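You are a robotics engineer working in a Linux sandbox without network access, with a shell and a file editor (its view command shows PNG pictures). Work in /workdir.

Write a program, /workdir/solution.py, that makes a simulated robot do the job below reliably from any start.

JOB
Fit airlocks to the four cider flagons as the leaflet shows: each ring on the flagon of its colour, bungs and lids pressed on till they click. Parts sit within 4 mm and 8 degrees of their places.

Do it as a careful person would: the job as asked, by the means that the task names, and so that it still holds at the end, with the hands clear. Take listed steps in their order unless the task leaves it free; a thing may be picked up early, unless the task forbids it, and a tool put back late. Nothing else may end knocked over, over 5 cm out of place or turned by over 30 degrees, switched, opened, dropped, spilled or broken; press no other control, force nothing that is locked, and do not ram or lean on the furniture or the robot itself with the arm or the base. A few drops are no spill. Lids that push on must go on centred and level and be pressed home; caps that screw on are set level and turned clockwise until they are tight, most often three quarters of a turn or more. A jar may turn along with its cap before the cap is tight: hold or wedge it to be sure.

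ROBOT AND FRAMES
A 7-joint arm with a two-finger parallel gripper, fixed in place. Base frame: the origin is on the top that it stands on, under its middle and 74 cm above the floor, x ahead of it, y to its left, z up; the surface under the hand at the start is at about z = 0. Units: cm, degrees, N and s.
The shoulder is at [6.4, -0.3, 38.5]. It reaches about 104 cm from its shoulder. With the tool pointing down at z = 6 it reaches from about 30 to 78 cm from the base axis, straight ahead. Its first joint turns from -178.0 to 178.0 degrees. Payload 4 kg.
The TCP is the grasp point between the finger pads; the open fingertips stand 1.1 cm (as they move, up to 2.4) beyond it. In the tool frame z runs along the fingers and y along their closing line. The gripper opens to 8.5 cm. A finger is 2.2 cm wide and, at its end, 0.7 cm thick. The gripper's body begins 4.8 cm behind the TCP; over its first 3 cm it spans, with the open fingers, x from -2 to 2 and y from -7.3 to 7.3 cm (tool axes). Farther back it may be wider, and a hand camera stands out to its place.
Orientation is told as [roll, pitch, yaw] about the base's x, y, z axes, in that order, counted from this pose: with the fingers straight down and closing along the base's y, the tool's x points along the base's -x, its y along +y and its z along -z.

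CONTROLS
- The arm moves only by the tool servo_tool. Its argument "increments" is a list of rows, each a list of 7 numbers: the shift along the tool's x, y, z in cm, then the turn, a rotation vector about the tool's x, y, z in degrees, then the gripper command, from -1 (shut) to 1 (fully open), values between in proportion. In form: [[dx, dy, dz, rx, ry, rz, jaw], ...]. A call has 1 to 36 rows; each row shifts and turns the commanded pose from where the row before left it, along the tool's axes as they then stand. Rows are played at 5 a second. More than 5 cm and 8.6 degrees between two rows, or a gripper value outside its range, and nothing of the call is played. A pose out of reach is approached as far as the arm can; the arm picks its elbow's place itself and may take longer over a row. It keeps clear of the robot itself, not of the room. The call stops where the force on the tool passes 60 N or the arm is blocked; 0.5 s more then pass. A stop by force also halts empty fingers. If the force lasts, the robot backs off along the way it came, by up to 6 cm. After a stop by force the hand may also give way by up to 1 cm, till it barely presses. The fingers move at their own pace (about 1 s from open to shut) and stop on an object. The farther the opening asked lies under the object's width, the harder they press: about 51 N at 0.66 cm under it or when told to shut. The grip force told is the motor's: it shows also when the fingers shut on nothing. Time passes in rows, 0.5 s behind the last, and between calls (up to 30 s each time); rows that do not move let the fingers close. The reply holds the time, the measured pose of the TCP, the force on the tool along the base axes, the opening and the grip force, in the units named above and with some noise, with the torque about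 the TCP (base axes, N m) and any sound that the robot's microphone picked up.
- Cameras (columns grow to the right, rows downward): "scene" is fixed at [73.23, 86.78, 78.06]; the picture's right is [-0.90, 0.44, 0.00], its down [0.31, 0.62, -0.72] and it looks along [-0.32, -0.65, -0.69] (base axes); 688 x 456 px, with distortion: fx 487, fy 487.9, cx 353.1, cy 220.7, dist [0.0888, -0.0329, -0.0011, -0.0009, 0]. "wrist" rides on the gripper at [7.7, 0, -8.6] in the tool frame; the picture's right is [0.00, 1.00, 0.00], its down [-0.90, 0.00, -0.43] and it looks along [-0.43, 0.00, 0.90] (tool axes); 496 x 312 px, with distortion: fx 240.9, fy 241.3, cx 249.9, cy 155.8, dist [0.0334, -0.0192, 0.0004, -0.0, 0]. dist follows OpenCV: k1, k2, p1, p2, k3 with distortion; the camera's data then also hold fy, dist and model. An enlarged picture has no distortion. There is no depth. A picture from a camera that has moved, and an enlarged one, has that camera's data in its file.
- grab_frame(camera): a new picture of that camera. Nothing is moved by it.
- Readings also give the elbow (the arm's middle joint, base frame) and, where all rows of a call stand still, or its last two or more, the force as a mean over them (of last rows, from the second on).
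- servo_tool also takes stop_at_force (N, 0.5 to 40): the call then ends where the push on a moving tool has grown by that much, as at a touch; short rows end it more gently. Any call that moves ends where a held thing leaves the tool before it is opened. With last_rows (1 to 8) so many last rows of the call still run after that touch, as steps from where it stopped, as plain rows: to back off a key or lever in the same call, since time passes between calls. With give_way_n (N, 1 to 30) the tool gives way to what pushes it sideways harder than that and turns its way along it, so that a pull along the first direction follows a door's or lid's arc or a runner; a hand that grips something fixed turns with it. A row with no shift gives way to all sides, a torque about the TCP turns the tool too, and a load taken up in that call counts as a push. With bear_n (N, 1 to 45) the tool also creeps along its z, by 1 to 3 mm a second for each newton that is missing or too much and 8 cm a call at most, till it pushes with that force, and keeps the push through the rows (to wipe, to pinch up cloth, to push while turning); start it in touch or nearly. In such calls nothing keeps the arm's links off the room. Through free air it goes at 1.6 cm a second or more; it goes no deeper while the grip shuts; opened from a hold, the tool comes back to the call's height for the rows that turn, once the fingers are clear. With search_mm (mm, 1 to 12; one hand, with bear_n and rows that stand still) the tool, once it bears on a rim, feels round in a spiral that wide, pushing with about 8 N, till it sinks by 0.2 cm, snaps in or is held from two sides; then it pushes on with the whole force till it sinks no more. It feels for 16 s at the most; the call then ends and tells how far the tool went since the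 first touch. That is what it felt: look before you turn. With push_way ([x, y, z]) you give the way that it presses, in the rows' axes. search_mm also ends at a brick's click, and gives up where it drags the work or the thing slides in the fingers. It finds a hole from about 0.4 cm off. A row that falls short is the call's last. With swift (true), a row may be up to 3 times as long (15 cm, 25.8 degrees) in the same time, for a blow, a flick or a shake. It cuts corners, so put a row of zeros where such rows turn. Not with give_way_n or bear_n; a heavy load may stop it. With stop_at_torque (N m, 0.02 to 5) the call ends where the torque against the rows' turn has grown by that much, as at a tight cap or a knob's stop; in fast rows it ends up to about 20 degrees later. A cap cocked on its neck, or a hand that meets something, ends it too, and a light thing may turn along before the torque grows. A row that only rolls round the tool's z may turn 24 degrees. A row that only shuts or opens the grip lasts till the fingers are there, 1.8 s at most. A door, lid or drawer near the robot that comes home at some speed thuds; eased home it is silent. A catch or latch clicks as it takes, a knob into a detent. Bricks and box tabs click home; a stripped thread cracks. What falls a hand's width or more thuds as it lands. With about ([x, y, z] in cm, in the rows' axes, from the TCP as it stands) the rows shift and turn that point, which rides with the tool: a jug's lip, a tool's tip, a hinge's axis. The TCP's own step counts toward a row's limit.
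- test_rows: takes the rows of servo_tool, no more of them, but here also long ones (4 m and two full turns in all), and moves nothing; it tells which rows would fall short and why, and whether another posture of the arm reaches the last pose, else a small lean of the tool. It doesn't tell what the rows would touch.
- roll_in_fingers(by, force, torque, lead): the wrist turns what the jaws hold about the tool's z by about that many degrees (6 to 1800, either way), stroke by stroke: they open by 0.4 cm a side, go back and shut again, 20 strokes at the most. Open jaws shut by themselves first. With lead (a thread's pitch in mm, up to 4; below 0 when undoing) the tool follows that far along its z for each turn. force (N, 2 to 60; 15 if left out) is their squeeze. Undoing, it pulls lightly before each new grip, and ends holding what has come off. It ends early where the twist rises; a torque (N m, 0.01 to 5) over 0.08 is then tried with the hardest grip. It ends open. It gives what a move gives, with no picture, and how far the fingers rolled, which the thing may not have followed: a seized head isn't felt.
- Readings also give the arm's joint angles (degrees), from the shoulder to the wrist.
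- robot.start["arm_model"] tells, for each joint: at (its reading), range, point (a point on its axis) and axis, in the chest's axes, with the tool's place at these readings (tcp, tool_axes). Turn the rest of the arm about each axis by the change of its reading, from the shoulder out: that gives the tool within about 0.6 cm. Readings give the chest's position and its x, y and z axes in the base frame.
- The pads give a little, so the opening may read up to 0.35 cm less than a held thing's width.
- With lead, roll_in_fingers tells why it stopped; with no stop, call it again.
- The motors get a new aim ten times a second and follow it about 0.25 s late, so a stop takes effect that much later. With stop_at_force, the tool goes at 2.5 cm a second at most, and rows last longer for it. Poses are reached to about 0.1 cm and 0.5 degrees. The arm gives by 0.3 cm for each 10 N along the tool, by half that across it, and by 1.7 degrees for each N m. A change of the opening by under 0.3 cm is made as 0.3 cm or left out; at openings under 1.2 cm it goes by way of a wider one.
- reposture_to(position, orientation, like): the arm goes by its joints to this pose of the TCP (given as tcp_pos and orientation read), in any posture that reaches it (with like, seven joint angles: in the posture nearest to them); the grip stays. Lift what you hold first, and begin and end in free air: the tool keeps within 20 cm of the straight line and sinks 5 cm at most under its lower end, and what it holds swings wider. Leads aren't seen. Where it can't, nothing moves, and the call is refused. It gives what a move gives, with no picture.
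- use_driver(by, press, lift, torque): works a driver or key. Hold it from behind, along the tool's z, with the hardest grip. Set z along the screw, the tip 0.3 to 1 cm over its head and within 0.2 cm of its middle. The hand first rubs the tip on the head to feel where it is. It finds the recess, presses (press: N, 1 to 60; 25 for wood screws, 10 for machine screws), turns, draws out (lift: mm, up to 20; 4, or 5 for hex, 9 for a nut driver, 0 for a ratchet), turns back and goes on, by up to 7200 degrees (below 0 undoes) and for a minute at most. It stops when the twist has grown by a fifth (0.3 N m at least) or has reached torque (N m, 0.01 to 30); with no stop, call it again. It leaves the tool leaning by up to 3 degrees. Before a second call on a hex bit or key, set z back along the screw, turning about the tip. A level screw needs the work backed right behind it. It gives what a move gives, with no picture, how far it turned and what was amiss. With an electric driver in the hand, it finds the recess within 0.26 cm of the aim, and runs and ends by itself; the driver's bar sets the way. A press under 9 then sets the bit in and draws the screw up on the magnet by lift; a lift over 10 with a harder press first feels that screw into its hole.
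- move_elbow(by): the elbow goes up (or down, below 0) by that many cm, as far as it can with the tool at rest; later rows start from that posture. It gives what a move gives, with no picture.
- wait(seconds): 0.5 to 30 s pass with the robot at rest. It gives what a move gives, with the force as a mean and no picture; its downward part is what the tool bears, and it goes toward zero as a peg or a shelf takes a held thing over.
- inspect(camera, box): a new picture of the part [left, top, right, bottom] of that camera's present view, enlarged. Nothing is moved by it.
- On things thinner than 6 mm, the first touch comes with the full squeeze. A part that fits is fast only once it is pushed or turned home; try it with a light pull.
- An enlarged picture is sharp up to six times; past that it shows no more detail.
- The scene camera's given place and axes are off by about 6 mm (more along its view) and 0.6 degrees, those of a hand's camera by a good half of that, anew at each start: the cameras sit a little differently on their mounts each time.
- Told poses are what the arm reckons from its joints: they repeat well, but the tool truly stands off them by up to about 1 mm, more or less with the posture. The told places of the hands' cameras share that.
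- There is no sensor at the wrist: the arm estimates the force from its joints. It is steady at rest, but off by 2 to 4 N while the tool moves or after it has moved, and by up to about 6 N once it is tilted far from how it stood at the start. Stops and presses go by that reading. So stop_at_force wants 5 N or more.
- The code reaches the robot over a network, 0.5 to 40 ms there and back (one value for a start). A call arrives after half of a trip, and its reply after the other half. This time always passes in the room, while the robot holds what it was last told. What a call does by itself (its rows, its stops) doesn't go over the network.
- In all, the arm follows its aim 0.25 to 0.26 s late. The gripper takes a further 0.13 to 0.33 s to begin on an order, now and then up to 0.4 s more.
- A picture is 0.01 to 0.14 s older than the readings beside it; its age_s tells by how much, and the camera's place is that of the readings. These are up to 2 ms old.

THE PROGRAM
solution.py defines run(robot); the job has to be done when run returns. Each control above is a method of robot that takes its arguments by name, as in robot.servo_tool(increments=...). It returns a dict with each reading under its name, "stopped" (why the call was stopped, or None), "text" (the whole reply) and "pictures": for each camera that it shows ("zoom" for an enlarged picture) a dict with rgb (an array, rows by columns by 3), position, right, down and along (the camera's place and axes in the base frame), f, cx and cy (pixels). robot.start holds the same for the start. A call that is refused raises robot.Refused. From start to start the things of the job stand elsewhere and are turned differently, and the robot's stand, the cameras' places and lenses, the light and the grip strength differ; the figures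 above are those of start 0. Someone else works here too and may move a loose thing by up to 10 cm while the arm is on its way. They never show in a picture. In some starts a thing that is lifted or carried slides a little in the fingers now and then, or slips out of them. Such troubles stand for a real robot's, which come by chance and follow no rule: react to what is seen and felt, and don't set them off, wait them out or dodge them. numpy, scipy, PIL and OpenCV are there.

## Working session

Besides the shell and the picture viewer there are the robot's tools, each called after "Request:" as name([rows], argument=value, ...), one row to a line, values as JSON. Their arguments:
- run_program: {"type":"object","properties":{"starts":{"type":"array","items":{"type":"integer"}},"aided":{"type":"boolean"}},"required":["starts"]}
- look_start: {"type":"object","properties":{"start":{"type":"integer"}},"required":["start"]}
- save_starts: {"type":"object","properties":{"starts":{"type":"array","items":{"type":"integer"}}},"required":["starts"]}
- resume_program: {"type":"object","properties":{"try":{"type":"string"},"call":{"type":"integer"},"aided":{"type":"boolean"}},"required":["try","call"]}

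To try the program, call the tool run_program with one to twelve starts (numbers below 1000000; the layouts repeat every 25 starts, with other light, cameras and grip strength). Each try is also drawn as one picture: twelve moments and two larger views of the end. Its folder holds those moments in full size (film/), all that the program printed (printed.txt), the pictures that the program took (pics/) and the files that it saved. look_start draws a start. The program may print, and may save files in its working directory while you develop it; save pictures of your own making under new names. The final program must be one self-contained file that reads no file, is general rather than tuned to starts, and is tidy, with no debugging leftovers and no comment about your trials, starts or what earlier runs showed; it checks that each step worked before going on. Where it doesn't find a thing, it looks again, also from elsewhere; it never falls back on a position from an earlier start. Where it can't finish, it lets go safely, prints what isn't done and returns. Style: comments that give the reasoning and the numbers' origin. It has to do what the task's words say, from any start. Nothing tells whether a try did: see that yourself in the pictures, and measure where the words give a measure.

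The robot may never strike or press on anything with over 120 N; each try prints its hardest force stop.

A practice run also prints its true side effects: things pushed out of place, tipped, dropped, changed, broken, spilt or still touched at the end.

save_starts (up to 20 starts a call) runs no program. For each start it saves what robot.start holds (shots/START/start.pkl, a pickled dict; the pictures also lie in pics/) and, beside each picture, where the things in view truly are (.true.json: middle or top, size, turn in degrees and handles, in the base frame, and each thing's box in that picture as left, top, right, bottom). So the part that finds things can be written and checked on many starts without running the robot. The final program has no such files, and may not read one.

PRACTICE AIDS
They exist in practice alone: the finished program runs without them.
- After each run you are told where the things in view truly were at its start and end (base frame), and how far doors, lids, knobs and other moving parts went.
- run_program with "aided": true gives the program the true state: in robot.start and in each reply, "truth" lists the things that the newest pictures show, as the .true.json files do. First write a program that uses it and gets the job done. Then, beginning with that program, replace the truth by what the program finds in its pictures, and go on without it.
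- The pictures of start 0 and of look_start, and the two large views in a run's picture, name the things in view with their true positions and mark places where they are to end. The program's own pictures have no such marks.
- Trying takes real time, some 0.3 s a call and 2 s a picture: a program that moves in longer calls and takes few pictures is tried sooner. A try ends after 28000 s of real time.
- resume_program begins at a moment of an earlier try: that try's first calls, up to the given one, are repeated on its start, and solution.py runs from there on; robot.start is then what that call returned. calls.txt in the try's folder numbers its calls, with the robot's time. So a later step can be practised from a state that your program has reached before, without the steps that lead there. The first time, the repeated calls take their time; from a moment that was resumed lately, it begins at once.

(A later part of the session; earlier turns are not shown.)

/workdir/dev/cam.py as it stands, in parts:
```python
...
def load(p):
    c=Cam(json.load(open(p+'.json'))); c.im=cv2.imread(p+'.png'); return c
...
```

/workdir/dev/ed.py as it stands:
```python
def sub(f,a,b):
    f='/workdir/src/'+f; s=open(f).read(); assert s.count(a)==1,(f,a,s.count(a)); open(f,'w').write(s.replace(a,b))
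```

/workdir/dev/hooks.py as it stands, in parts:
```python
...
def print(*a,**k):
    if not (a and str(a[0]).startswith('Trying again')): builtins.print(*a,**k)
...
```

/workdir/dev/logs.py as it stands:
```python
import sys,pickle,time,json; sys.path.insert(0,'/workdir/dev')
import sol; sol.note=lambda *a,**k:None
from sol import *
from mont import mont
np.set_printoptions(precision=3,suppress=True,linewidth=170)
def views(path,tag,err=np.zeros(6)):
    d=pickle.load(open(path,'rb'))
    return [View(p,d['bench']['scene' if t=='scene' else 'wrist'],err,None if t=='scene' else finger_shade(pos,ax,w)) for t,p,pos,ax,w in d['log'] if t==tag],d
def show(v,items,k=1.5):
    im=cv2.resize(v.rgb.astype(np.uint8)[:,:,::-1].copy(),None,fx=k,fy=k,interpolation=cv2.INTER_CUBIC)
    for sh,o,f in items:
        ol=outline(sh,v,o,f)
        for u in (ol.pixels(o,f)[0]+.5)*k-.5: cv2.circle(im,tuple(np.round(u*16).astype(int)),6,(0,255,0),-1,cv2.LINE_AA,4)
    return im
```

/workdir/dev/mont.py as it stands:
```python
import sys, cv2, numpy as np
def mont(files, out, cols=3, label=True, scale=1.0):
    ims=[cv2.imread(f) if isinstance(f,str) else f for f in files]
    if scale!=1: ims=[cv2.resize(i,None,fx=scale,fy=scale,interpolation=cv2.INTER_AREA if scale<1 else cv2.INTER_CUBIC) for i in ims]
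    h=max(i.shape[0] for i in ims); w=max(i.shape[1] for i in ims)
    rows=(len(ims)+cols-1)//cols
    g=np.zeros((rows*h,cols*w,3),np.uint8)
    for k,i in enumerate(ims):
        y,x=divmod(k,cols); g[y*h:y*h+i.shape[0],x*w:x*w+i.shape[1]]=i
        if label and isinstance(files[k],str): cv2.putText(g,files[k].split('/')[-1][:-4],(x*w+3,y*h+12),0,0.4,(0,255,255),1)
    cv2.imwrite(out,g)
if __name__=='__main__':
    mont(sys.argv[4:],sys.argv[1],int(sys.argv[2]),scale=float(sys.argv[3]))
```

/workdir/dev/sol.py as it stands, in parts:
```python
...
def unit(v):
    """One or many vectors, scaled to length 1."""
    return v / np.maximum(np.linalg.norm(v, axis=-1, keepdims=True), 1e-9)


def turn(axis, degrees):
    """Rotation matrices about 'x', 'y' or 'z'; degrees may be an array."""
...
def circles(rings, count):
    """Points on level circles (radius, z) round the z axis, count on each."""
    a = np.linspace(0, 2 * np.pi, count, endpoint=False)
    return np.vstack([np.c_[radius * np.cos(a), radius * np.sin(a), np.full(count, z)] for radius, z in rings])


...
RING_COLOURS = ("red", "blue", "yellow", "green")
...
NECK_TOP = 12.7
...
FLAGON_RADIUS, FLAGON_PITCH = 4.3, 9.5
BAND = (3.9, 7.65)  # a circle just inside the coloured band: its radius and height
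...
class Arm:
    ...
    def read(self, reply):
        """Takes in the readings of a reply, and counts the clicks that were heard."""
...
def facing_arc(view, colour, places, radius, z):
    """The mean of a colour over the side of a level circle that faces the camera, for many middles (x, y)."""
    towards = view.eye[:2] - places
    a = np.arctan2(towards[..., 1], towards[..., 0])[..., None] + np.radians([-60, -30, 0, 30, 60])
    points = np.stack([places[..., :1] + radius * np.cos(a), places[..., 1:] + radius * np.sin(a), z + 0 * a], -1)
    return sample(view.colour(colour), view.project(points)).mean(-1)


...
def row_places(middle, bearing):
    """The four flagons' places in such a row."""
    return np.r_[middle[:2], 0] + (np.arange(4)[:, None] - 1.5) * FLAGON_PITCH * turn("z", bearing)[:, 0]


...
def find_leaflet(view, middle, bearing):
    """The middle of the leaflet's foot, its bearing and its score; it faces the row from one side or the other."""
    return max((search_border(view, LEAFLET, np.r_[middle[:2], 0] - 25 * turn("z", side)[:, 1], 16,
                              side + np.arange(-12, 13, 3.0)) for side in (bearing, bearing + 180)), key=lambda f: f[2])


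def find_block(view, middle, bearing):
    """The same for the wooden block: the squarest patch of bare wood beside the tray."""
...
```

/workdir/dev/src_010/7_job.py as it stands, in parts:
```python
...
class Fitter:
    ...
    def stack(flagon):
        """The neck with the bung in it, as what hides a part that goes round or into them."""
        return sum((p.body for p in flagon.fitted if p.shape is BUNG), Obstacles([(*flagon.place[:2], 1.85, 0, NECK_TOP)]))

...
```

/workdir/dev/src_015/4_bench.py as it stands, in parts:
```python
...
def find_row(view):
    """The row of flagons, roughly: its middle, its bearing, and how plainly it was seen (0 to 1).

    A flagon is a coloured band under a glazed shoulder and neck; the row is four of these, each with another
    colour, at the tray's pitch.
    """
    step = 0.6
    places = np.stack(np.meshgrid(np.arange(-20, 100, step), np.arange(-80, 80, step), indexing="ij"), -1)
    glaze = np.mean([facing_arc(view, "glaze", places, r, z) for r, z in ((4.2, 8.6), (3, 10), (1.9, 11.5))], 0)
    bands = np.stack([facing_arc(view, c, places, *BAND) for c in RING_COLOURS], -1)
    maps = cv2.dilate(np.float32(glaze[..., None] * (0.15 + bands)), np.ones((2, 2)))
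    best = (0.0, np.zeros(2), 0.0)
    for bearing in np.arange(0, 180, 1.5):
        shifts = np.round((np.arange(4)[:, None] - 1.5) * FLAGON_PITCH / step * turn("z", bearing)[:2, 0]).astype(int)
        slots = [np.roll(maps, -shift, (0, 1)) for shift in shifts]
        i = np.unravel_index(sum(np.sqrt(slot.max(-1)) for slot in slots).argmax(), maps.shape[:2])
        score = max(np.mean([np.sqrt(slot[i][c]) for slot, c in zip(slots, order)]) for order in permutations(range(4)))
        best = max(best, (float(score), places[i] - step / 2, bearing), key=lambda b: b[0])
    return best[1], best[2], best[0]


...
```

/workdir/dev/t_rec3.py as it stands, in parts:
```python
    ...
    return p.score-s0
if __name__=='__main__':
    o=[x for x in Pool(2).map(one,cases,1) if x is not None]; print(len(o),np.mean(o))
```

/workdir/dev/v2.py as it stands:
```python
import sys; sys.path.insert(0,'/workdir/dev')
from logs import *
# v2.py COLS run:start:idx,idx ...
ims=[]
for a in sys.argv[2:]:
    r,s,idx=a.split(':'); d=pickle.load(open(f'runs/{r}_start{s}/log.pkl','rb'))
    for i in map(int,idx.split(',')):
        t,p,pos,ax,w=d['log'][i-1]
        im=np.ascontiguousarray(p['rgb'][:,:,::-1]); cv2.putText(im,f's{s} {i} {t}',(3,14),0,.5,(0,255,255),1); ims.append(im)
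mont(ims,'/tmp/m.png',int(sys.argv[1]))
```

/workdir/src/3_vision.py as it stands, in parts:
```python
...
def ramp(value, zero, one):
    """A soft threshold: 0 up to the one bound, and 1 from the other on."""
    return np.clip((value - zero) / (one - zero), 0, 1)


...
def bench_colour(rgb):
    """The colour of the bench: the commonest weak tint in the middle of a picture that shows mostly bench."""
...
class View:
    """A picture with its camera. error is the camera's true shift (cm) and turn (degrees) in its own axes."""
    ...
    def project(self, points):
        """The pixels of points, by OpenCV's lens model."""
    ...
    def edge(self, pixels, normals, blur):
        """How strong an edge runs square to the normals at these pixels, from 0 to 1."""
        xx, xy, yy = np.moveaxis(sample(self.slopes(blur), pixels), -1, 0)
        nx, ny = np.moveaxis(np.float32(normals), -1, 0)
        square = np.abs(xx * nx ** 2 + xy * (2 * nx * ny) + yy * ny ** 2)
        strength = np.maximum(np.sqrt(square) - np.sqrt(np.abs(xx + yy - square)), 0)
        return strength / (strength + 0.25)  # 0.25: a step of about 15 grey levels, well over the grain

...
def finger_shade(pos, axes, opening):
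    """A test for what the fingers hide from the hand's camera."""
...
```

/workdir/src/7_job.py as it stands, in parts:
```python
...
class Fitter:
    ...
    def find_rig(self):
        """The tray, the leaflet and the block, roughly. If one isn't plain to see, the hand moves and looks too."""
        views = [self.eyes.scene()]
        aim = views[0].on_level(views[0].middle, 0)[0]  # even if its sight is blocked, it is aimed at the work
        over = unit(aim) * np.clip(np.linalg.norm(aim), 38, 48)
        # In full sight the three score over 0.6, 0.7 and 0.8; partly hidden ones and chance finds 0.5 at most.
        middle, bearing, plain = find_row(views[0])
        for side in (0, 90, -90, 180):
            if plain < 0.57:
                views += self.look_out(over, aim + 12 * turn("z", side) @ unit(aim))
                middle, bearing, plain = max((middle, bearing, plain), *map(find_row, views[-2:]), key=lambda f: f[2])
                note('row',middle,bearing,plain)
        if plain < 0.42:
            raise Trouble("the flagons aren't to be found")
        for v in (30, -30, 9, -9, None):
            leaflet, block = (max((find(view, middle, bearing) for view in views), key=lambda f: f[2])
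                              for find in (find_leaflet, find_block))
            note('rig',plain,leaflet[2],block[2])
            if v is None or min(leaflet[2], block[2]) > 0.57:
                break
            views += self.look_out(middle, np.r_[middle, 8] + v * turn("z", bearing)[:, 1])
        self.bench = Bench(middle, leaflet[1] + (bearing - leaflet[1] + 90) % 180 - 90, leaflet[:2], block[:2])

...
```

View /tmp/m.png

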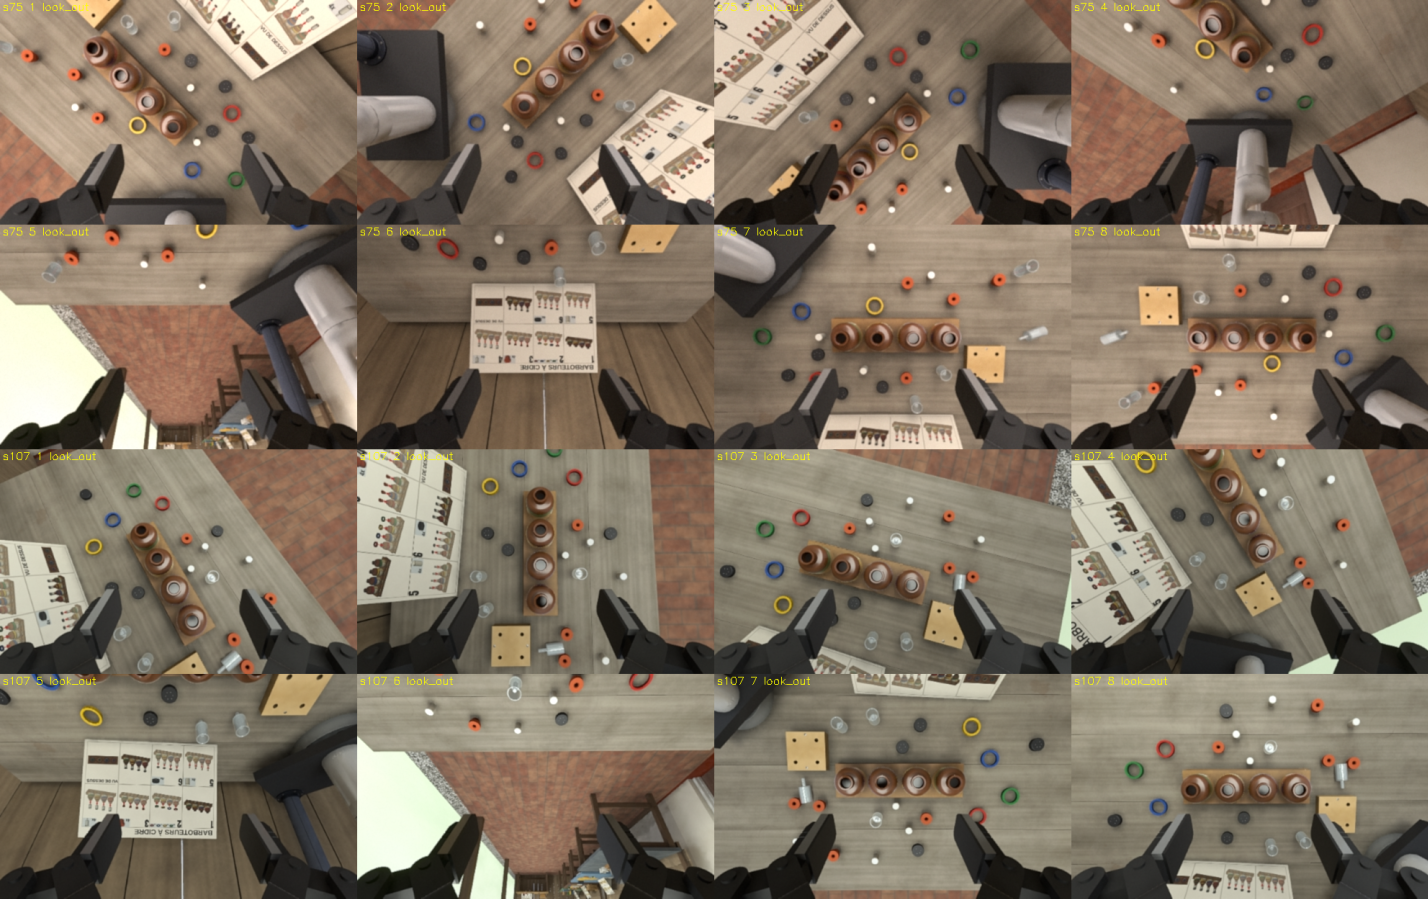

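```bash
cd /workdir && cat > dev/t_row.py <<'E'
import sys,glob,os; sys.path.insert(0,'/workdir/dev')
from logs import *
from multiprocessing import Pool
def find_row2(view,mode):
    step = 0.6
    places = np.stack(np.meshgrid(np.arange(-20, 100, step), np.arange(-80, 80, step), indexing="ij"), -1)
    glaze = np.mean([facing_arc(view, "glaze", places, r, z) for r, z in ((4.2, 8.6), (3, 10), (1.9, 11.5))], 0)
    bands = np.stack([facing_arc(view, c, places, *BAND) for c in RING_COLOURS], -1)
    mid=np.concatenate([places,0*places[...,:1]+NECK_TOP],-1)
    px=view.project(mid[...,None,:]+circles([(1.45,0)],10)); c=view.project(mid)
    e=view.edge(px,unit(px-c[...,None,:]),1.2).mean(-1)
    mouth=ramp(e,*mode)
    maps = cv2.dilate(np.float32(glaze[..., None] * (0.15 + np.maximum(bands,0.6*mouth[...,None]))), np.ones((2, 2)))
    res=[]
    for bearing in np.arange(0, 180, 1.5):
        shifts = np.round((np.arange(4)[:, None] - 1.5) * FLAGON_PITCH / step * turn("z", bearing)[:2, 0]).astype(int)
        slots = [np.roll(maps, -shift, (0, 1)) for shift in shifts]
        i = np.unravel_index(sum(np.sqrt(slot.max(-1)) for slot in slots).argmax(), maps.shape[:2])
        score = max(np.mean([np.sqrt(slot[i][c]) for slot, c in zip(slots, order)]) for order in permutations(range(4)))
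        res.append((float(score), places[i] - step / 2, bearing))
    best=max(res,key=lambda b:b[0])
    return best[1], best[2], best[0]
def one(s):
    d=pickle.load(open(f'runs/018_start{s}/log.pkl','rb')); m,b,_=d['row']; out=[]
    vs=[View(p,d['bench']['wrist'],hand=finger_shade(pos,ax,w)) for t,p,pos,ax,w in d['log']]+[View(d['scenes'][0],d['bench']['scene'])]
    for v in vs:
        o,bb,sc=find_row2(v,(.2,.5)); out.append(f"{sc:.2f}/{np.linalg.norm(o-m):.0f}/{(bb-b+90)%180-90:.0f}")
    out.append('|')
    for v in vs[4:8]:
        L=find_leaflet(v,m,b); B=find_block(v,m,b); R=turn('z',L[1]); out.append(f"L{L[2]:.2f} B{B[2]:.2f}{((B[0]-np.r_[m,0])@turn('z',b))[:2].round()}")
    return s,*out
if __name__=='__main__':
    for r in Pool(2).map(one,[75,102,105,107,110]): print(*r)
E
time OMP_NUM_THREADS=1 python3 dev/t_row.py
```

```text
75 0.62/0/-2 0.61/1/-2 0.64/1/2 0.43/64/-88 0.44/60/26 0.15/48/2 0.67/1/-2 0.66/1/-3 0.00/113/-45 | L0.31 B0.35[-37.  48.] L0.83 B0.56[-16. -31.] L0.36 B0.70[29. -9.] L0.33 B0.85[28. -8.]
102 0.65/1/3 0.61/81/-68 0.53/1/0 0.53/76/-68 0.23/43/4 0.68/71/-68 0.66/1/0 0.69/1/3 0.75/1/3 | L0.88 B0.58[28. 53.] L0.35 B0.47[ 32. -17.] L0.32 B0.87[-29.   8.] L0.30 B0.64[-29.   8.]
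105 0.66/1/0 0.65/2/0 0.67/0/-2 0.67/1/-4 0.52/73/-86 0.21/45/2 0.70/1/0 0.68/1/2 0.45/18/36 | L0.34 B0.40[-2. 42.] L0.88 B0.44[ 34. -49.] L0.35 B0.74[28. -8.] L0.34 B0.85[29. -8.]
107 0.65/2/-2 0.63/2/-2 0.62/2/-2 0.54/2/-3 0.20/5/3 0.61/91/75 0.62/2/-2 0.61/2/-2 0.72/1/-3 | L0.82 B0.57[-27.  11.] L0.33 B0.41[-36. -39.] L0.31 B0.85[-27.  11.] L0.39 B0.61[-27.  10.]
110 0.64/1/2 0.59/1/-3 0.52/1/-6 0.59/66/88 0.50/68/81 0.19/22/-6 0.67/1/-2 0.66/1/-2 0.79/0/0 | L0.37 B0.54[39. 41.] L0.86 B0.46[ 31. -50.] L0.33 B0.71[28. -8.] L0.32 B0.86[29. -9.]
real	0m44.631s
user	1m12.628s
sys	0m1.893s
```

```bash
cd /workdir && python3 - <<'E'
s=open('dev/t_row.py').read()
s=s.replace("return best[1], best[2], best[0]","""ii=np.round((row_places(best[1],best[2])[:,:2]+[20,80])/step).astype(int)%e.shape
    ed=cv2.dilate(np.float32(e),np.ones((3,3)))
    return best[1], best[2], best[0], ed[ii[:,0],ii[:,1]].mean(), glaze[ii[:,0],ii[:,1]].mean()""")
s=s.replace("o,bb,sc=find_row2(v,(.2,.5)); out.append(f\"{sc:.2f}/{np.linalg.norm(o-m):.0f}/{(bb-b+90)%180-90:.0f}\")","o,bb,sc,e,g=find_row2(v,(.35,.6)); out.append(f\"{sc:.2f}/{np.linalg.norm(o-m):.0f}/e{e:.2f}g{g:.1f}\")")
s=s.replace("for v in vs[4:8]:","for v in []:")
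open('dev/t_row.py','w').write(s)
E
time OMP_NUM_THREADS=1 python3 dev/t_row.py
```

```text
75 0.61/0/e0.74g0.5 0.61/0/e0.76g0.5 0.59/0/e0.69g0.5 0.36/1/e0.41g0.3 0.37/59/e0.34g0.3 0.13/48/e0.57g0.0 0.67/1/e0.72g0.6 0.62/1/e0.75g0.6 0.00/113/e0.02g0.0 |
102 0.65/1/e0.75g0.6 0.50/76/e0.50g0.6 0.52/1/e0.61g0.4 0.44/67/e0.41g0.5 0.20/39/e0.42g0.1 0.61/72/e0.55g0.6 0.65/1/e0.77g0.6 0.68/1/e0.75g0.6 0.72/1/e0.78g0.7 |
105 0.65/1/e0.77g0.5 0.63/1/e0.78g0.5 0.64/0/e0.75g0.5 0.67/1/e0.79g0.6 0.38/67/e0.35g0.6 0.19/50/e0.40g0.0 0.70/1/e0.76g0.6 0.68/1/e0.78g0.6 0.43/18/e0.55g0.3 |
107 0.63/2/e0.74g0.5 0.58/2/e0.72g0.4 0.58/2/e0.71g0.4 0.52/2/e0.53g0.4 0.19/5/e0.22g0.2 0.53/85/e0.43g0.7 0.60/2/e0.69g0.5 0.57/2/e0.67g0.4 0.70/1/e0.83g0.5 |
110 0.60/1/e0.81g0.5 0.59/1/e0.77g0.4 0.48/1/e0.62g0.4 0.47/61/e0.37g0.7 0.42/63/e0.42g0.5 0.16/23/e0.15g0.2 0.59/1/e0.72g0.6 0.65/0/e0.80g0.6 0.76/0/e0.62g0.7 |
real	0m39.852s
user	1m4.221s
sys	0m1.807s
```

```bash
cd /workdir && python3 - <<'E'
import sys; sys.path.insert(0,'dev')
from ed import sub
sub('4_bench.py','''    A flagon is a coloured band under a glazed shoulder and neck; the row is four of these, each with another
    colour, at the tray's pitch.
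''','''    A flagon is a glazed shoulder and neck, with a coloured band under them or, seen from above, a round mouth on
    top; the row is four of these, each with another colour, at the tray's pitch.
''')
sub('4_bench.py','''    maps = cv2.dilate(np.float32(glaze[..., None] * (0.15 + bands)), np.ones((2, 2)))
''','''    tops = np.insert(places, 2, NECK_TOP, -1)[..., None, :]
    rims = view.project(tops + circles([(1.45, 0)], 10))
    mouth = ramp(view.edge(rims, unit(rims - view.project(tops)), 1.2).mean(-1, keepdims=True), 0.5, 0.72)
    maps = cv2.dilate(np.float32(glaze[..., None] * (0.15 + np.maximum(bands, 0.8 * mouth))), np.ones((2, 2)))
''')
sub('7_job.py','''        # In full sight the three score over 0.6, 0.7 and 0.8; partly hidden ones and chance finds 0.5 at most.
''','')
sub('7_job.py','''            if plain < 0.57:
''','''            if plain < 0.6:  # in full sight the row scores more than this, and chance finds get about 0.45
''')
sub('7_job.py','''            if v is None or min(leaflet[2], block[2]) > 0.57:
''','''            if v is None or leaflet[2] > 0.6 and block[2] > 0.72:  # chance finds get up to 0.4 and 0.6
''')
E
dev/build.sh dev/hooks.py
cat > dev/t_row.py <<'E'
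import sys,glob,os; sys.path.insert(0,'/workdir/dev')
from logs import *
from multiprocessing import Pool
def one(s):
    d=pickle.load(open(f'runs/018_start{s}/log.pkl','rb')); m,b,_=d['row']; out=[]
    vs=[View(p,d['bench']['wrist'],hand=finger_shade(pos,ax,w)) for t,p,pos,ax,w in d['log']]+[View(d['scenes'][0],d['bench']['scene'])]
    for v in vs:
        o,bb,sc=find_row(v); out.append(f"{sc:.2f}/{np.linalg.norm(o-m):.0f}/{(bb-b+90)%180-90:.0f}")
    return s,*out
def two(s):
    st=pickle.load(open(f'shots/{s}/start.pkl','rb')); p=st['pictures']['scene']; v=View(p,bench_colour(p['rgb']))
    o,b,sc=find_row(v); return f"{s}:{sc:.2f}{o.round()}{b:.0f}"
if __name__=='__main__':
    for r in Pool(2).map(one,[75,102,105,107,110]): print(*r)
    print(*Pool(2).map(two,sorted(map(int,os.listdir('shots')))))
E
time OMP_NUM_THREADS=1 python3 dev/t_row.py
```

```text
75 0.64/1/-2 0.66/0/0 0.55/0/-2 0.37/1/2 0.35/58/30 0.12/44/-51 0.65/0/2 0.69/1/-2 0.00/46/-45
102 0.67/1/3 0.39/1/3 0.50/1/0 0.38/9/-3 0.20/39/-48 0.46/68/-68 0.69/1/0 0.76/1/3 0.75/1/3
105 0.66/1/0 0.68/1/0 0.68/0/2 0.72/1/0 0.35/61/78 0.18/41/-46 0.70/1/0 0.69/1/0 0.44/18/36
107 0.63/2/-3 0.60/2/-3 0.56/2/-2 0.48/2/-3 0.19/5/-2 0.39/87/74 0.61/2/0 0.56/2/-3 0.75/1/-3
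110 0.67/1/0 0.62/1/0 0.49/0/-2 0.38/60/-64 0.38/65/66 0.16/23/-12 0.60/1/-2 0.66/0/-2 0.75/0/0
0:0.80[43. 11.]44 1:0.77[51.  9.]45 2:0.79[ 34. -24.]0 3:0.78[51. 10.]45 4:0.74[52. 26.]45 5:0.73[42.  3.]45 6:0.76[46.  7.]44 7:0.77[54. 16.]45 8:0.70[54. 11.]44 9:0.76[45. 20.]44 10:0.79[52. 21.]44 11:0.81[42.  1.]44 12:0.79[37.  1.]44 75:0.00[0. 0.]0 100:0.77[44. 11.]45 101:0.81[54. 11.]44 102:0.75[ 36. -23.]0 103:0.76[52. 14.]46 104:0.76[52. 26.]46 105:0.44[52. 16.]80 106:0.81[45.  5.]45 107:0.75[54. 14.]44 108:0.75[51. 12.]45 109:0.77[43. 20.]45 110:0.76[52. 19.]45 111:0.76[39.  1.]44 112:0.75[37. -3.]44 125:0.77[45. 12.]44 126:0.79[51. 10.]44 127:0.78[ 34. -23.]0 128:0.73[51. 12.]45 129:0.78[53. 25.]45 130:0.58[49.  6.]46
real	1m8.753s
user	1m56.707s
sys	0m1.814s
```

```bash
cd /workdir && sed -i 's/        if plain < 0.42:/        if plain < 0.5:/' src/7_job.py && grep -n -i "bell" runs/015_start85/dev.txt | cut -c1-190 | head -40; grep -c . runs/015_start85/dev.txt; cat runs/015_start85/printed.txt
```

```text
44:[356|43] DROP bung from [5.0, -11.0, 21.0] [('bell', [-16.2, -15.6, 1.1], 90)]
47:[378|48] examine bung [46.28 -2.86  1.66] 71.0 0.72 -> [46.3  -2.82  1.66] 70.64 0.69 TRUE bell 4.95 90
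112:[812|94] examine bell [51.21 -3.04  1.06] 90.0 0.8 -> [52.44 -4.88  1.66] 0.33 0.94 TRUE bell 0.14 0
114:[833|98] examine bell [72.92 42.56  1.07] 90.0 0.76 -> [75.36 40.15  1.43] 74.95 0.09 TRUE ring 20.14 0
115:[833|98] plan bell [52.44 -4.88  1.66] 0.33 0.94 1.18
116:[848|100] hover bell [52.44 -4.87  0.01] [-0.03  0.11  0.  ] [ 0.   -0.01  1.  ] 0.95 0.0 0.0
117:[848|100] TROUBLE there is less room round the bell than it seemed [52.49 -4.84 14.2 ] []
119:[857|104] examine bell [51.09 -3.05  1.07] 90.0 0.7 -> [52.38 -4.82  1.65] 0.31 0.91 TRUE bell 0.18 0
122:[876|109] examine bell [51.14 -3.01  1.07] 90.0 0.71 -> [52.37 -4.82  1.65] 0.21 0.92 TRUE bell 0.19 0
125:[894|114] examine bell [51.18 -3.04  1.07] 90.0 0.66 -> [52.4  -4.8   1.65] 0.27 0.92 TRUE bell 0.2 0
129:[914|119] examine bell [51.21 -3.05  1.07] 90.0 0.7 -> [52.35 -4.82  1.66] 0.35 0.92 TRUE bell 0.19 0
133:[924|120] plan bell [52.35 -4.82  1.66] 0.35 0.92 0.85
134:[928|122] hover bell [52.35 -4.81  0.01] [0.09 0.04 0.  ] [ 0.   -0.01  1.  ] 0.97 0.0 0.0
135:[928|122] TROUBLE there is less room round the bell than it seemed [52.41 -4.71 14.24] []
137:[937|126] examine bell [51.14 -3.14  1.07] 90.0 0.65 -> [52.41 -4.84  1.65] 0.2 0.9 TRUE bell 0.16 0
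140:[954|131] examine bell [51.1  -2.97  1.07] 90.0 0.7 -> [52.39 -4.81  1.65] 0.1 0.91 TRUE bell 0.2 0
143:[971|136] examine bell [51.11 -3.03  1.07] 90.0 0.67 -> [52.41 -4.8   1.65] 0.1 0.92 TRUE bell 0.2 0
147:[991|141] examine bell [51.22 -3.08  1.07] 90.0 0.65 -> [52.4  -4.83  1.65] 0.28 0.93 TRUE bell 0.18 0
151:[1001|142] plan bell [52.4  -4.83  1.65] 0.28 0.93 0.85
152:[1004|144] hover bell [52.4  -4.82  0.  ] [0.05 0.04 0.  ] [ 0. -0.  1.] 0.96 0.0 0.0
153:[1004|144] TROUBLE there is less room round the bell than it seemed [52.41 -4.7  14.17] []
155:[1014|148] examine bell [51.06 -3.02  1.07] 90.0 0.69 -> [52.41 -4.79  1.65] 0.04 0.92 TRUE bell 0.21 0
158:[1031|153] examine bell [51.08 -2.99  1.07] 90.0 0.67 -> [52.39 -4.83  1.65] 0.2 0.92 TRUE bell 0.18 0
161:[1050|158] examine bell [51.08 -2.99  1.07] 90.0 0.66 -> [52.41 -4.82  1.65] 0.14 0.9 TRUE bell 0.19 0
165:[1070|163] examine bell [51.16 -3.06  1.07] 90.0 0.69 -> [52.38 -4.82  1.65] 0.26 0.92 TRUE bell 0.19 0
169:[1080|164] plan bell [52.38 -4.82  1.65] 0.26 0.92 0.85
170:[1084|166] hover bell [52.38 -4.81  0.  ] [0.06 0.01 0.  ] [ 0. -0.  1.] 0.97 0.0 0.0
171:[1084|166] TROUBLE there is less room round the bell than it seemed [52.46 -4.74 14.14] []
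173:[1093|170] examine bell [51.14 -3.1   1.07] 90.0 0.67 -> [52.42 -4.81  1.65] 0.08 0.92 TRUE bell 0.19 0
176:[1110|175] examine bell [51.1  -2.98  1.07] 90.0 0.68 -> [52.42 -4.83  1.65] 0.09 0.92 TRUE bell 0.18 0
179:[1128|180] examine bell [51.15 -3.01  1.07] 90.0 0.69 -> [52.4  -4.81  1.65] 0.09 0.91 TRUE bell 0.19 0
183:[1148|185] examine bell [51.15 -3.04  1.07] 90.0 0.67 -> [52.36 -4.82  1.65] 0.31 0.93 TRUE bell 0.19 0
187:[1157|186] plan bell [52.36 -4.82  1.65] 0.31 0.93 0.85
188:[1161|188] hover bell [52.36 -4.81  0.  ] [0.11 0.03 0.  ] [ 0.   -0.01  1.  ] 0.94 0.0 0.0
189:[1161|188] TROUBLE there is less room round the bell than it seemed [52.35 -4.81 14.13] []
191:[1170|192] examine bell [51.07 -3.04  1.07] 90.0 0.68 -> [52.42 -4.8   1.65] 0.09 0.9 TRUE bell 0.21 0
194:[1187|197] examine bell [51.11 -2.94  1.07] 90.0 0.67 -> [52.42 -4.81  1.65] 0.12 0.9 TRUE bell 0.19 0
197:[1205|202] examine bell [51.07 -2.96  1.07] 90.0 0.65 -> [52.41 -4.8   1.65] 0.08 0.93 TRUE bell 0.2 0
201:[1225|207] examine bell [51.23 -3.09  1.07] 90.0 0.64 -> [52.38 -4.82  1.65] 0.26 0.9 TRUE bell 0.19 0
205:[1234|208] plan bell [52.38 -4.82  1.65] 0.26 0.9 0.85
460
Not done on the green flagon: bell, lid
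Not done on the yellow flagon: bell, lid
Not done on the blue flagon: bell, lid
Not done on the red flagon: bell, lid
```

```bash
cd /workdir && awk '/plan lid/{f=1} f' runs/015_start78/dev.txt | cut -c1-200 | grep -v "^\[[0-9|]*\] \(search\|held\|grip\|target\|narrow\)" | head -70; grep -c search runs/015_start78/dev.txt; grep "survey" runs/015_start78/dev.txt | cut -c1-400
```

```text
[1086|138] plan lid [ 41.44 -28.67   0.65] 0.0 0.95 1.78
[1098|140] hover lid [ 41.52 -28.33  -0.  ] [ 0.02 -0.07 -0.  ] [0. 0. 1.] 0.95 1.43 0.0
[1125|142] ASKEW lid [-0.03 -0.3   0.  ]
[1129|143] fitted lid [-0.04 -0.41  0.5 ] [-0.03  0.    1.  ] 0.51
[1132|144] fitted lid [-0.08 -0.41  0.62] [-0.05 -0.06  1.  ] 0.52
[1140|145] fitted lid [-0.14 -0.33  0.56] [-0.04 -0.07  1.  ] 0.55
[1140|145] TROUBLE the lid isn't home [41.81  2.14 29.56] []
[1170|149] plan lid [ 44.49 -10.93   0.65] 0.0 0.92 0.97
[1174|151] hover lid [ 44.49 -10.93  -0.  ] [-0.06  0.06 -0.  ] [0. 0. 1.] 0.91 1.31 0.0
[1200|153] down stop [0.02 0.03 1.21] [0.1 0.3 0.3] 4.03 4
[1211|155] down stop [ 0.03 -0.03  1.47] [ 1.5 -0.4  0. ] 4.03 4
[1221|157] down stop [0.04 0.   1.25] [-1.3 -0.2 -0.8] 4.03 4
[1231|159] down stop [ 0.06 -0.02  1.24] [ 0.7 -0.1  0.2] 4.03 4
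[1233|159] TROUBLE the lid doesn't go on [41.93  2.41 25.45] []
[1266|161] fitted lid 0.0
[1272|162] fitted lid [-0.15 -0.04  0.03] [-0.01  0.03  1.  ] 0.5
[1281|163] fitted lid [-0.15 -0.04  0.03] [-0.01  0.03  1.  ] 0.5
[1296|167] rec [(35, 0.45, [-1.1, -0.8]), (152, 0.33, [0.0, 0.0])]
[1296|167] examine lid [36.91 32.08  0.84] 5.98 0.83 -> [36.97 32.04  1.51] 151.83 0.33 TRUE ring 26.37 0
[1335|171] plan lid [27.34 -4.16  0.65] 0.0 0.9 4.37
[1342|173] hover lid [27.34 -4.16 -0.  ] [-0.06 -0.1  -0.  ] [-0.  0.  1.] 0.9 1.42 0.0
[1372|175] ASKEW lid [-0.36  0.01  0.  ]
[1376|176] fitted lid [-0.28  0.02  0.09] [-0.03 -0.02  1.  ] 0.4
[1380|177] fitted lid [-0.27  0.02  0.18] [-0.04 -0.03  1.  ] 0.5
[1388|178] fitted lid [-0.22 -0.02  0.14] [-0.07 -0.    1.  ] 0.54
[1388|178] TROUBLE the lid isn't home [41.45  2.32 29.51] []
[1422|185] rec [(180, 0.45, [0.0, 0.0]), (0, 0.38, [1.2, -0.5])]
[1422|185] examine lid [36.88 31.96  0.65] 0.0 0.77 -> [36.85 31.84  0.66] 0.25 0.38 TRUE ring 26.65 0
[1443|186] plan lid [54.57 -8.12  0.65] 0.0 0.89 0.97
[1448|188] hover lid [54.64 -8.13 -0.  ] [ 0.04 -0.02 -0.  ] [ 0. -0.  1.] 0.88 1.48 0.0
[1473|190] down stop [0.08 0.02 1.2 ] [-0.6 -1.6 -0.3] 4.07 4
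[1482|192] down stop [-0.01 -0.03  1.26] [ 0.2 -0.9  0.4] 4.07 4
[1491|194] down stop [ 0.06 -0.    1.26] [ 0.6 -1.   0.2] 4.07 4
[1500|196] down stop [-0.02 -0.    1.26] [ 0.   0.  -0.4] 4.07 4
[1501|196] TROUBLE the lid doesn't go on [41.46  2.07 25.86] []
[1523|198] put down [37.52 31.94  0.4 ] 0.0 [-0.05 -0.17  2.22]
[1527|199] fitted lid 0.0
[1532|200] fitted lid [ 0.11 -0.16 -0.  ] [0.   0.01 1.  ] 0.85
[1552|200] press 0 [ 0.06  0.01 -0.06] 28.4 1 top 19.48 None
[1556|201] fitted lid [ 0.09 -0.12 -0.09] [ 0.01 -0.    1.  ] 0.85
[1567|205] rec [(0, 0.38, [-1.2, 0.5]), (180, 0.32, [0.0, 0.0])]
[1567|205] examine lid [37.26 31.87  0.65] 0.0 0.61 -> [37.13 31.96  0.65] 179.98 0.32 TRUE lid 2.58 2
[1724|223] rec [(83, 0.28, [0.0, -0.9]), (97, 0.23, [0.0, 0.0])]
[1724|223] examine lid [ 25.83 -55.06   2.06] 90.0 0.39 -> [ 26.51 -55.86   2.11] 96.71 0.23 TRUE ring 60.48 0
[1761|225] examine lid [ 94.02 -10.5    2.05] 90.0 0.54 -> TRUE ring 46.7 0
[1864|240] rec [(90, 0.23, [0.0, -1.1]), (90, 0.19, [0.0, 0.0])]
[1864|240] examine lid [49.49 75.44  2.05] 90.0 0.46 -> [48.51 73.17  2.06] 89.56 0.19 TRUE lid 42.95 2
[1886|244] rec [(90, 0.28, [0.0, 0.0]), (91, 0.27, [0.0, 0.0])]
[1886|244] examine lid [55.1  72.41  2.05] 90.0 0.4 -> [56.4  71.33  2.06] 89.82 0.28 TRUE lid 43.97 2
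[2024|264] rec [(90, 0.26, [0.0, -0.2]), (90, 0.19, [0.0, 0.0])]
[2024|264] examine lid [31.79 52.86  2.06] 90.0 0.39 -> [33.28 54.64  2.06] 89.89 0.26 TRUE lid 23.34 2
[2041|268] rec [(90, 0.19, [0.0, -0.6]), (90, 0.16, [0.0, 0.0])]
[2041|268] examine lid [42.   59.49  2.05] 90.0 0.36 -> [40.93 60.59  2.06] 89.94 0.16 TRUE lid 29.12 2
[2085|275] rec [(90, 0.49, [0.0, 0.0]), (90, 0.5, [0.0, 0.0])]
[2085|275] examine lid [102.4   -4.97   2.05] 90.0 0.51 -> [100.22  -8.41   2.06] 90.49 0.5 TRUE ring 49.88 0
[2085|275] examine lid [ 91.56 -17.12   2.05] 90.0 0.42 -> TRUE ring 49.68 0
[2085|275] plan lid [100.22  -8.41   2.06] 90.49 0.5 inf
[2085|275] move lid [100.22  -8.41   2.06] 90.49 inf
[2085|275] TROUBLE the fingers can't get at the lid [91.95  5.65 11.84] []
[2085|275] examine lid [100.22  -8.41   2.06] 90.49 0.5 -> TRUE ring 49.88 0
[2158|287] rec [(0, 0.44, [-0.9, -0.3]), (180, 0.28, [0.0, 0.0])]
[2158|287] examine lid [36.13 30.77  0.65] 0.0 0.56 -> [37.46 31.8   0.65] 179.89 0.28 TRUE lid 2.55 2
[2198|294] rec [(90, 0.44, [0.0, 0.0]), (90, 0.4, [0.0, 0.0])]
[2198|294] examine lid [ 63.21 -46.6    2.05] 90.0 0.45 -> [ 63.   -46.4    2.06] 90.03 0.44 TRUE ring 53.64 0
[2230|300] rec [(154, 0.35, [0.0, 0.0]), (26, 0.32, [-1.2, 0.0])]
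[2230|300] examine lid [38.77 33.59  0.65] 180.0 0.66 -> [36.96 31.93  1.42] 154.23 0.35 TRUE lid 1.84 2
[2304|309] rec [(90, 0.33, [0.0, 0.0]), (90, 0.31, [0.0, 0.1])]
[2304|309] examine lid [ 49.96 -57.65   2.05] 90.0 0.52 -> [ 50.18 -58.88   2.06] 89.99 0.33 TRUE ring 62.12 0
[2323|313] rec [(82, 0.26, [0.0, 0.0]), (98, 0.3, [0.0, 0.0])]
[2323|313] examine lid [ 46.92 -60.73   2.05] 90.0 0.46 -> [ 47.16 -60.61   2.12] 98.39 0.3 TRUE ring 63.47 0
146
[90|15] survey [ 0.28  0.41  0.3  -0.13 -0.26  0.03] [('green', [41.7, 2.2]), ('yellow', [48.3, 8.8]), ('blue', [54.9, 15.4]), ('red', [61.6, 22.0])] [4, 4, 4, 4, 4] [('cup', [67.7, 33.9, 1.7], 0.9)]
```

```bash
cd /workdir && python3 dev/v2.py 4 015:78:143,144,145,162,176,177,178,200,164,165,166,167 && python3 -c "
import cv2; im=cv2.imread('/tmp/m.png'); cv2.imwrite('/tmp/m.png',cv2.resize(im,None,fx=.72,fy=.72,interpolation=cv2.INTER_AREA))"
```

```text
(no output)
```

View /tmp/m.png

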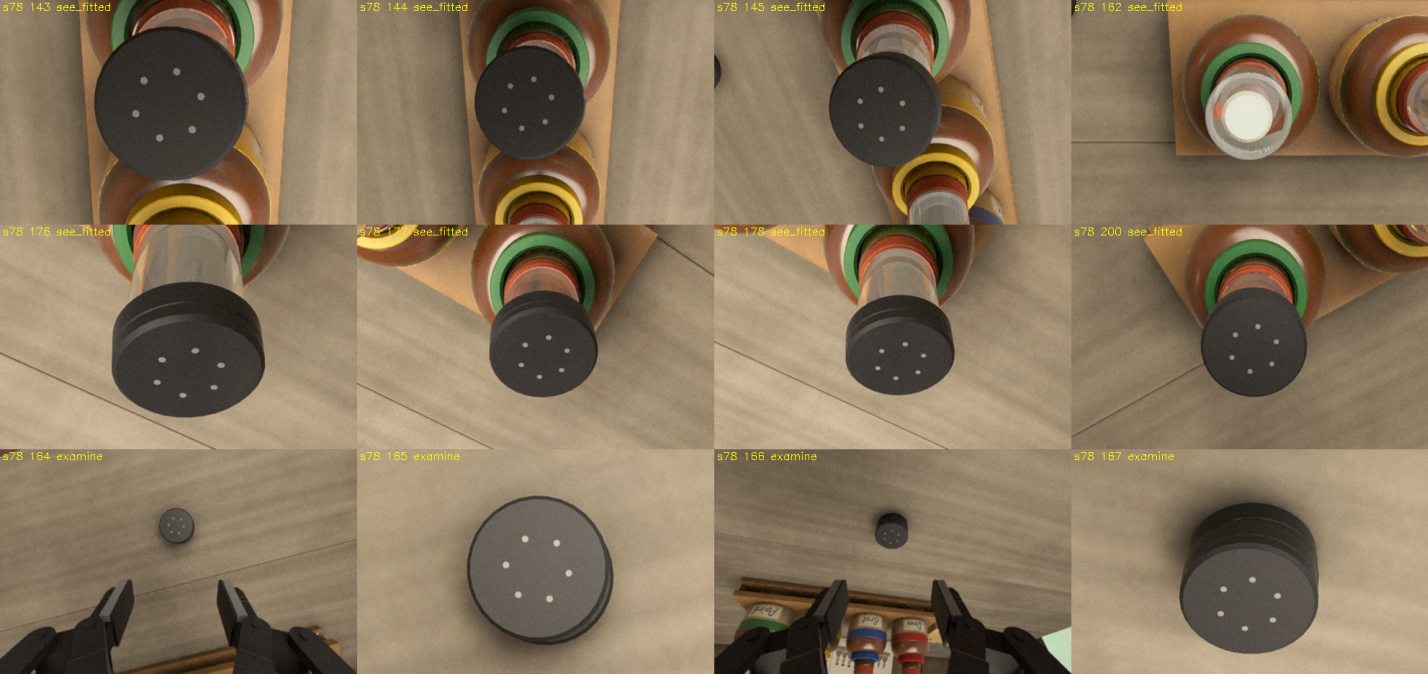

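```bash
cd /workdir && for f in runs/015_start*/dev.txt runs/014_start*/dev.txt; do grep -A4 ASKEW $f | grep -E "ASKEW|fitted|press" | cut -c1-110 | sed "s|^|${f:5:11} |"; done | awk '{print}' | head -90; grep -h target runs/015_start78/dev.txt | tail -12 | cut -c1-100; cat dev/t_fit.py
```

```text
015_start78 [424|51] ASKEW bung [ 0.22 -0.12  0.  ]
015_start78 [428|52] fitted bung [0.07 0.01 0.15] [ 0. -0.  1.] 0.95
015_start78 [448|52] press 0 [ 0.02  0.02 -0.24] 39.0 1 top 13.78 None
015_start78 [452|53] fitted bung [0.02 0.04 0.03] [-0.   -0.01  1.  ] 0.95
015_start78 [883|109] ASKEW bell [-0.08  0.27  0.  ]
015_start78 [886|110] fitted bell [ 0.17 -0.05  0.04] [0.01 0.01 1.  ] 0.92
015_start78 [1125|142] ASKEW lid [-0.03 -0.3   0.  ]
015_start78 [1129|143] fitted lid [-0.04 -0.41  0.5 ] [-0.03  0.    1.  ] 0.51
015_start78 [1132|144] fitted lid [-0.08 -0.41  0.62] [-0.05 -0.06  1.  ] 0.52
015_start78 [1140|145] fitted lid [-0.14 -0.33  0.56] [-0.04 -0.07  1.  ] 0.55
015_start78 [1372|175] ASKEW lid [-0.36  0.01  0.  ]
015_start78 [1376|176] fitted lid [-0.28  0.02  0.09] [-0.03 -0.02  1.  ] 0.4
015_start78 [1380|177] fitted lid [-0.27  0.02  0.18] [-0.04 -0.03  1.  ] 0.5
015_start78 [1388|178] fitted lid [-0.22 -0.02  0.14] [-0.07 -0.    1.  ] 0.54
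015_start79 [619|81] ASKEW bung [ 0.41 -0.07  0.  ]
015_start79 [623|82] fitted bung [ 0.19 -0.07  0.42] [ 0.05 -0.09  0.99] 0.92
015_start79 [649|82] press 0 [ 0.02  0.14 -0.51] 38.0 1 top 13.77 None
015_start79 [653|83] fitted bung [0.02 0.   0.04] [-0.  0.  1.] 0.94
015_start79 [989|128] ASKEW bell [ 0.26 -0.14  0.  ]
015_start79 [993|129] fitted bell [ 0.09 -0.12  0.  ] [-0.02  0.01  1.  ] 0.9
015_start79 [1212|158] ASKEW lid [ 0.33 -0.07  0.  ]
015_start79 [1216|159] fitted lid [ 0.   -0.02  0.02] [-0.  0.  1.] 0.45
015_start79 [1219|160] fitted lid [ 0.42 -0.13  0.36] [ 0.04 -0.01  1.  ] 0.69
015_start79 [1226|161] fitted lid [ 0.42 -0.13  0.36] [ 0.04 -0.01  1.  ] 0.69
015_start79 [1368|178] ASKEW lid [ 0.14 -0.18  0.  ]
015_start79 [1372|179] fitted lid [-0.09 -0.01  0.03] [ 0. -0.  1.] 0.96
015_start79 [1388|179] press 0 [ 0.01  0.   -0.11] 19.0 1 top 19.47 None
015_start79 [1393|180] fitted lid [-0.06  0.03 -0.11] [ 0. -0.  1.] 0.97
015_start81 [346|46] ASKEW bung [0.41 0.14 0.  ]
015_start81 [350|47] fitted bung [ 0.42 -0.07 -0.01] [-0.   -0.01  1.  ] 0.37
015_start81 [353|48] fitted bung [ 0.27 -0.07  0.09] [ 0.03 -0.01  1.  ] 0.39
015_start81 [361|49] fitted bung [ 0.27 -0.07  0.09] [ 0.03 -0.01  1.  ] 0.39
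015_start81 [526|66] ASKEW bung [-0.15  0.15  0.  ]
015_start81 [530|67] fitted bung [ 0.06 -0.1  -0.  ] [0.04 0.02 1.  ] 0.25
015_start81 [534|68] fitted bung [ 0.19 -0.16  0.97] [-0.19  0.15  0.97] 0.88
015_start81 [542|69] fitted bung [ 0.19 -0.16  0.97] [-0.19  0.15  0.97] 0.88
015_start81 [602|76] ASKEW bung [-0.03 -0.24  0.  ]
015_start81 [606|77] fitted bung [-0.06  0.14  0.37] [0.01 0.   1.  ] 0.32
015_start81 [610|78] fitted bung [ 0.37 -0.68  0.06] [-0.01  0.06  1.  ] 0.59
015_start81 [619|79] fitted bung [ 0.37 -0.68  0.06] [-0.01  0.06  1.  ] 0.59
015_start81 [1484|167] ASKEW bell [-0.34  0.1   0.  ]
015_start81 [1488|168] fitted bell [-0.04 -0.09  0.15] [ 0.   -0.01  1.  ] 0.98
015_start81 [1558|177] ASKEW lid [-0.3  -0.32  0.  ]
015_start81 [1562|178] fitted lid [-0.18 -0.36  0.22] [ 0.04 -0.04  1.  ] 0.3
015_start81 [1566|179] fitted lid [-0.32 -0.3   0.28] [-0.02 -0.03  1.  ] 0.48
015_start81 [1575|180] fitted lid [-0.32 -0.3   0.28] [-0.02 -0.03  1.  ] 0.48
015_start81 [1611|184] ASKEW lid [0.28 0.23 0.  ]
015_start81 [1615|185] fitted lid [-0.01  0.05  0.18] [-0.   -0.01  1.  ] 0.43
015_start81 [1618|186] fitted lid [0.29 0.79 0.98] [0.01 0.04 1.  ] 0.52
015_start81 [1627|187] fitted lid [0.29 0.79 0.98] [0.01 0.04 1.  ] 0.52
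015_start81 [1753|201] ASKEW lid [ 0.31 -0.23  0.  ]
015_start81 [1757|202] fitted lid [ 0.47 -0.63 -0.31] [0.03 0.   1.  ] 0.27
015_start81 [1760|203] fitted lid [ 0.65 -0.25  0.18] [ 0.04 -0.03  1.  ] 0.42
015_start81 [1768|204] fitted lid [ 0.65 -0.25  0.18] [ 0.04 -0.03  1.  ] 0.42
015_start84 [226|32] ASKEW ring [0.19 0.26 0.  ]
015_start84 [229|33] fitted green ring [-0.17 -0.1  -0.  ] [0. 0. 1.] 0.88
015_start84 [1471|189] ASKEW lid [0.32 0.13 0.  ]
015_start84 [1475|190] fitted lid [ 0.04  0.36 -0.12] [ 0.05 -0.    1.  ] 0.49
015_start84 [1478|191] fitted lid [0.5  0.16 0.53] [-0.01  0.02  1.  ] 0.63
015_start84 [1485|192] fitted lid [0.5  0.16 0.53] [-0.01  0.02  1.  ] 0.63
015_start85 [184|24] ASKEW ring [0.02 0.2  0.  ]
015_start85 [188|25] fitted blue ring [ 0.   -0.08  0.03] [0.01 0.   1.  ] 0.84
015_start85 [231|29] ASKEW ring [ 0.35 -0.16  0.  ]
015_start85 [235|30] fitted red ring [-0.06  0.01  0.03] [0.01 0.   1.  ] 0.89
015_start87 [280|34] ASKEW ring [0.3  0.29 0.  ]
015_start87 [284|35] fitted green ring [0.12 0.04 0.1 ] [ 0. -0.  1.] 0.84
015_start87 [455|55] ASKEW bung [-0.13 -0.4   0.  ]
015_start87 [459|56] fitted bung [ 0.52 -0.19 -0.06] [-0.01  0.02  1.  ] 0.42
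015_start87 [462|57] fitted bung [ 0.52 -0.19 -0.06] [-0.01  0.02  1.  ] 0.42
015_start87 [470|58] fitted bung [ 0.7  -0.24 -0.08] [-0.04  0.03  1.  ] 0.5
[978|123] target 6 -1.5 [-0.08  0.06 -0.01] 0.79
[1074|136] target 8 -1.5 [-0.01 -0.02  0.01] 0.89
[1118|141] target 4 -1.5 [0.07 0.06 0.01] 0.91
[1192|152] target 4 -1.5 [ 0.02  0.09 -0.  ] 0.3
[1203|154] target 4 -1.5 [ 0.16 -0.01  0.  ] 0.31
[1214|156] target 4 -1.5 [-0.58 -0.38  0.  ] 0.3
[1224|158] target 4 -1.5 [0.01 0.03 0.01] 0.89
[1364|174] target 4 -1.5 [-0.1  -0.04 -0.  ] 0.87
[1467|189] target 4 -1.5 [0.17 0.28 0.  ] 0.23
[1476|191] target 4 -1.5 [-0.08  0.6   0.  ] 0.33
[1485|193] target 4 -1.5 [-0.    0.58 -0.  ] 0.31
[1494|195] target 4 -1.5 [-0.    0.57 -0.  ] 0.34
import sys; sys.path.insert(0,'/workdir/dev')
from logs import *
def get(r,s,i,C={}):
    if (r,s) not in C: C[r,s]=pickle.load(open(f'runs/{r}_start{s}/log.pkl','rb'))
    d=C[r,s]; t,p,pos,ax,w=d['log'][i-1]
    return View(p,d['bench']['wrist'],d['error'],finger_shade(pos,ax,w))
def profile(v,part,curves):
    "edge strength along the visible side of circles (r,z)"
    out=[]
    for r,z in curves:
        sh=replace(part.shape,rims=((r,z),),walls=())
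        o=outline(sh,v,part.origin,part.frame)
        out.append(o.score(part.origin,part.frame,np.zeros((1,3)),1.0)[0] if len(o.points)>10 else 0)
    return np.array(out)
if __name__=='__main__':
    ims=[]
    for s,i in ((3,179),(3,182),(9,171),(12,137),(12,142),(30,194)):
        v=get('011',s,i); c=v.on_level(v.size/2,1.2)[0]; best=(0,None)
        sh=replace(BELL,rims=((1.065,3.15),(1.065,.05),(.92,3.3),(1.065,3.0),(.8,0.)),opaque=((-1,1.065,0.01,3.17),(-1,.92,0.01,3.3)))
        T=[]
        for b in range(0,360,6):
            ax=turn('z',b)[:,0]; o=np.r_[c[:2],1.065]-ax*1.65
            o,sc=best_shift(sh,v,o,frame_of(ax),1.2); T.append((sc,b,o,ax))
        T.sort(key=lambda t:-t[0]); R=[]
        for sc,b,o,ax in T[:1]+[t for t in T if t[3]@T[0][3]<-.9][:1]:
            p=Part(sh,'white',o,ax); R.append(measure(p,v,None,np.eye(3),p.middle,(.2,.2,.1,3,.5)))
        R.sort(key=lambda r:-r[1]); p=R[0][0]; print(s,i,[round(r[1],2) for r in R],p.middle)
        zs=np.arange(2.8,3.25,.025); pr=profile(v,p,[(1.065,z) for z in zs]); print('  z',[(round(z,2),round(a,2)) for z,a,b,c in zip(zs[1:],pr[1:],pr,pr[2:]) if a>b and a>c])
        for z in (0,3.3):
            rs=np.arange(.6,1.1,.02); pr=profile(v,p,[(r,z) for r in rs]); print('  r',z,[(round(r,2),round(a,2)) for r,a,b,c in zip(rs[1:],pr[1:],pr,pr[2:]) if a>b and a>c and a>.15])
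        ims.append(show(v,[(sh,p.origin,p.frame)],1))
    mont(ims,'/tmp/m.png',3)
```

```bash
cd /workdir && python3 dev/v2.py 5 015:81:47,48,49,77,78,79,178,179,180,185,186,187,202,203,204 015:87:56,57,58 015:84:191,192 && python3 -c "
import cv2; im=cv2.imread('/tmp/m.png'); cv2.imwrite('/tmp/m.png',cv2.resize(im,None,fx=.6,fy=.6,interpolation=cv2.INTER_AREA))"
```

```text
(no output)
```

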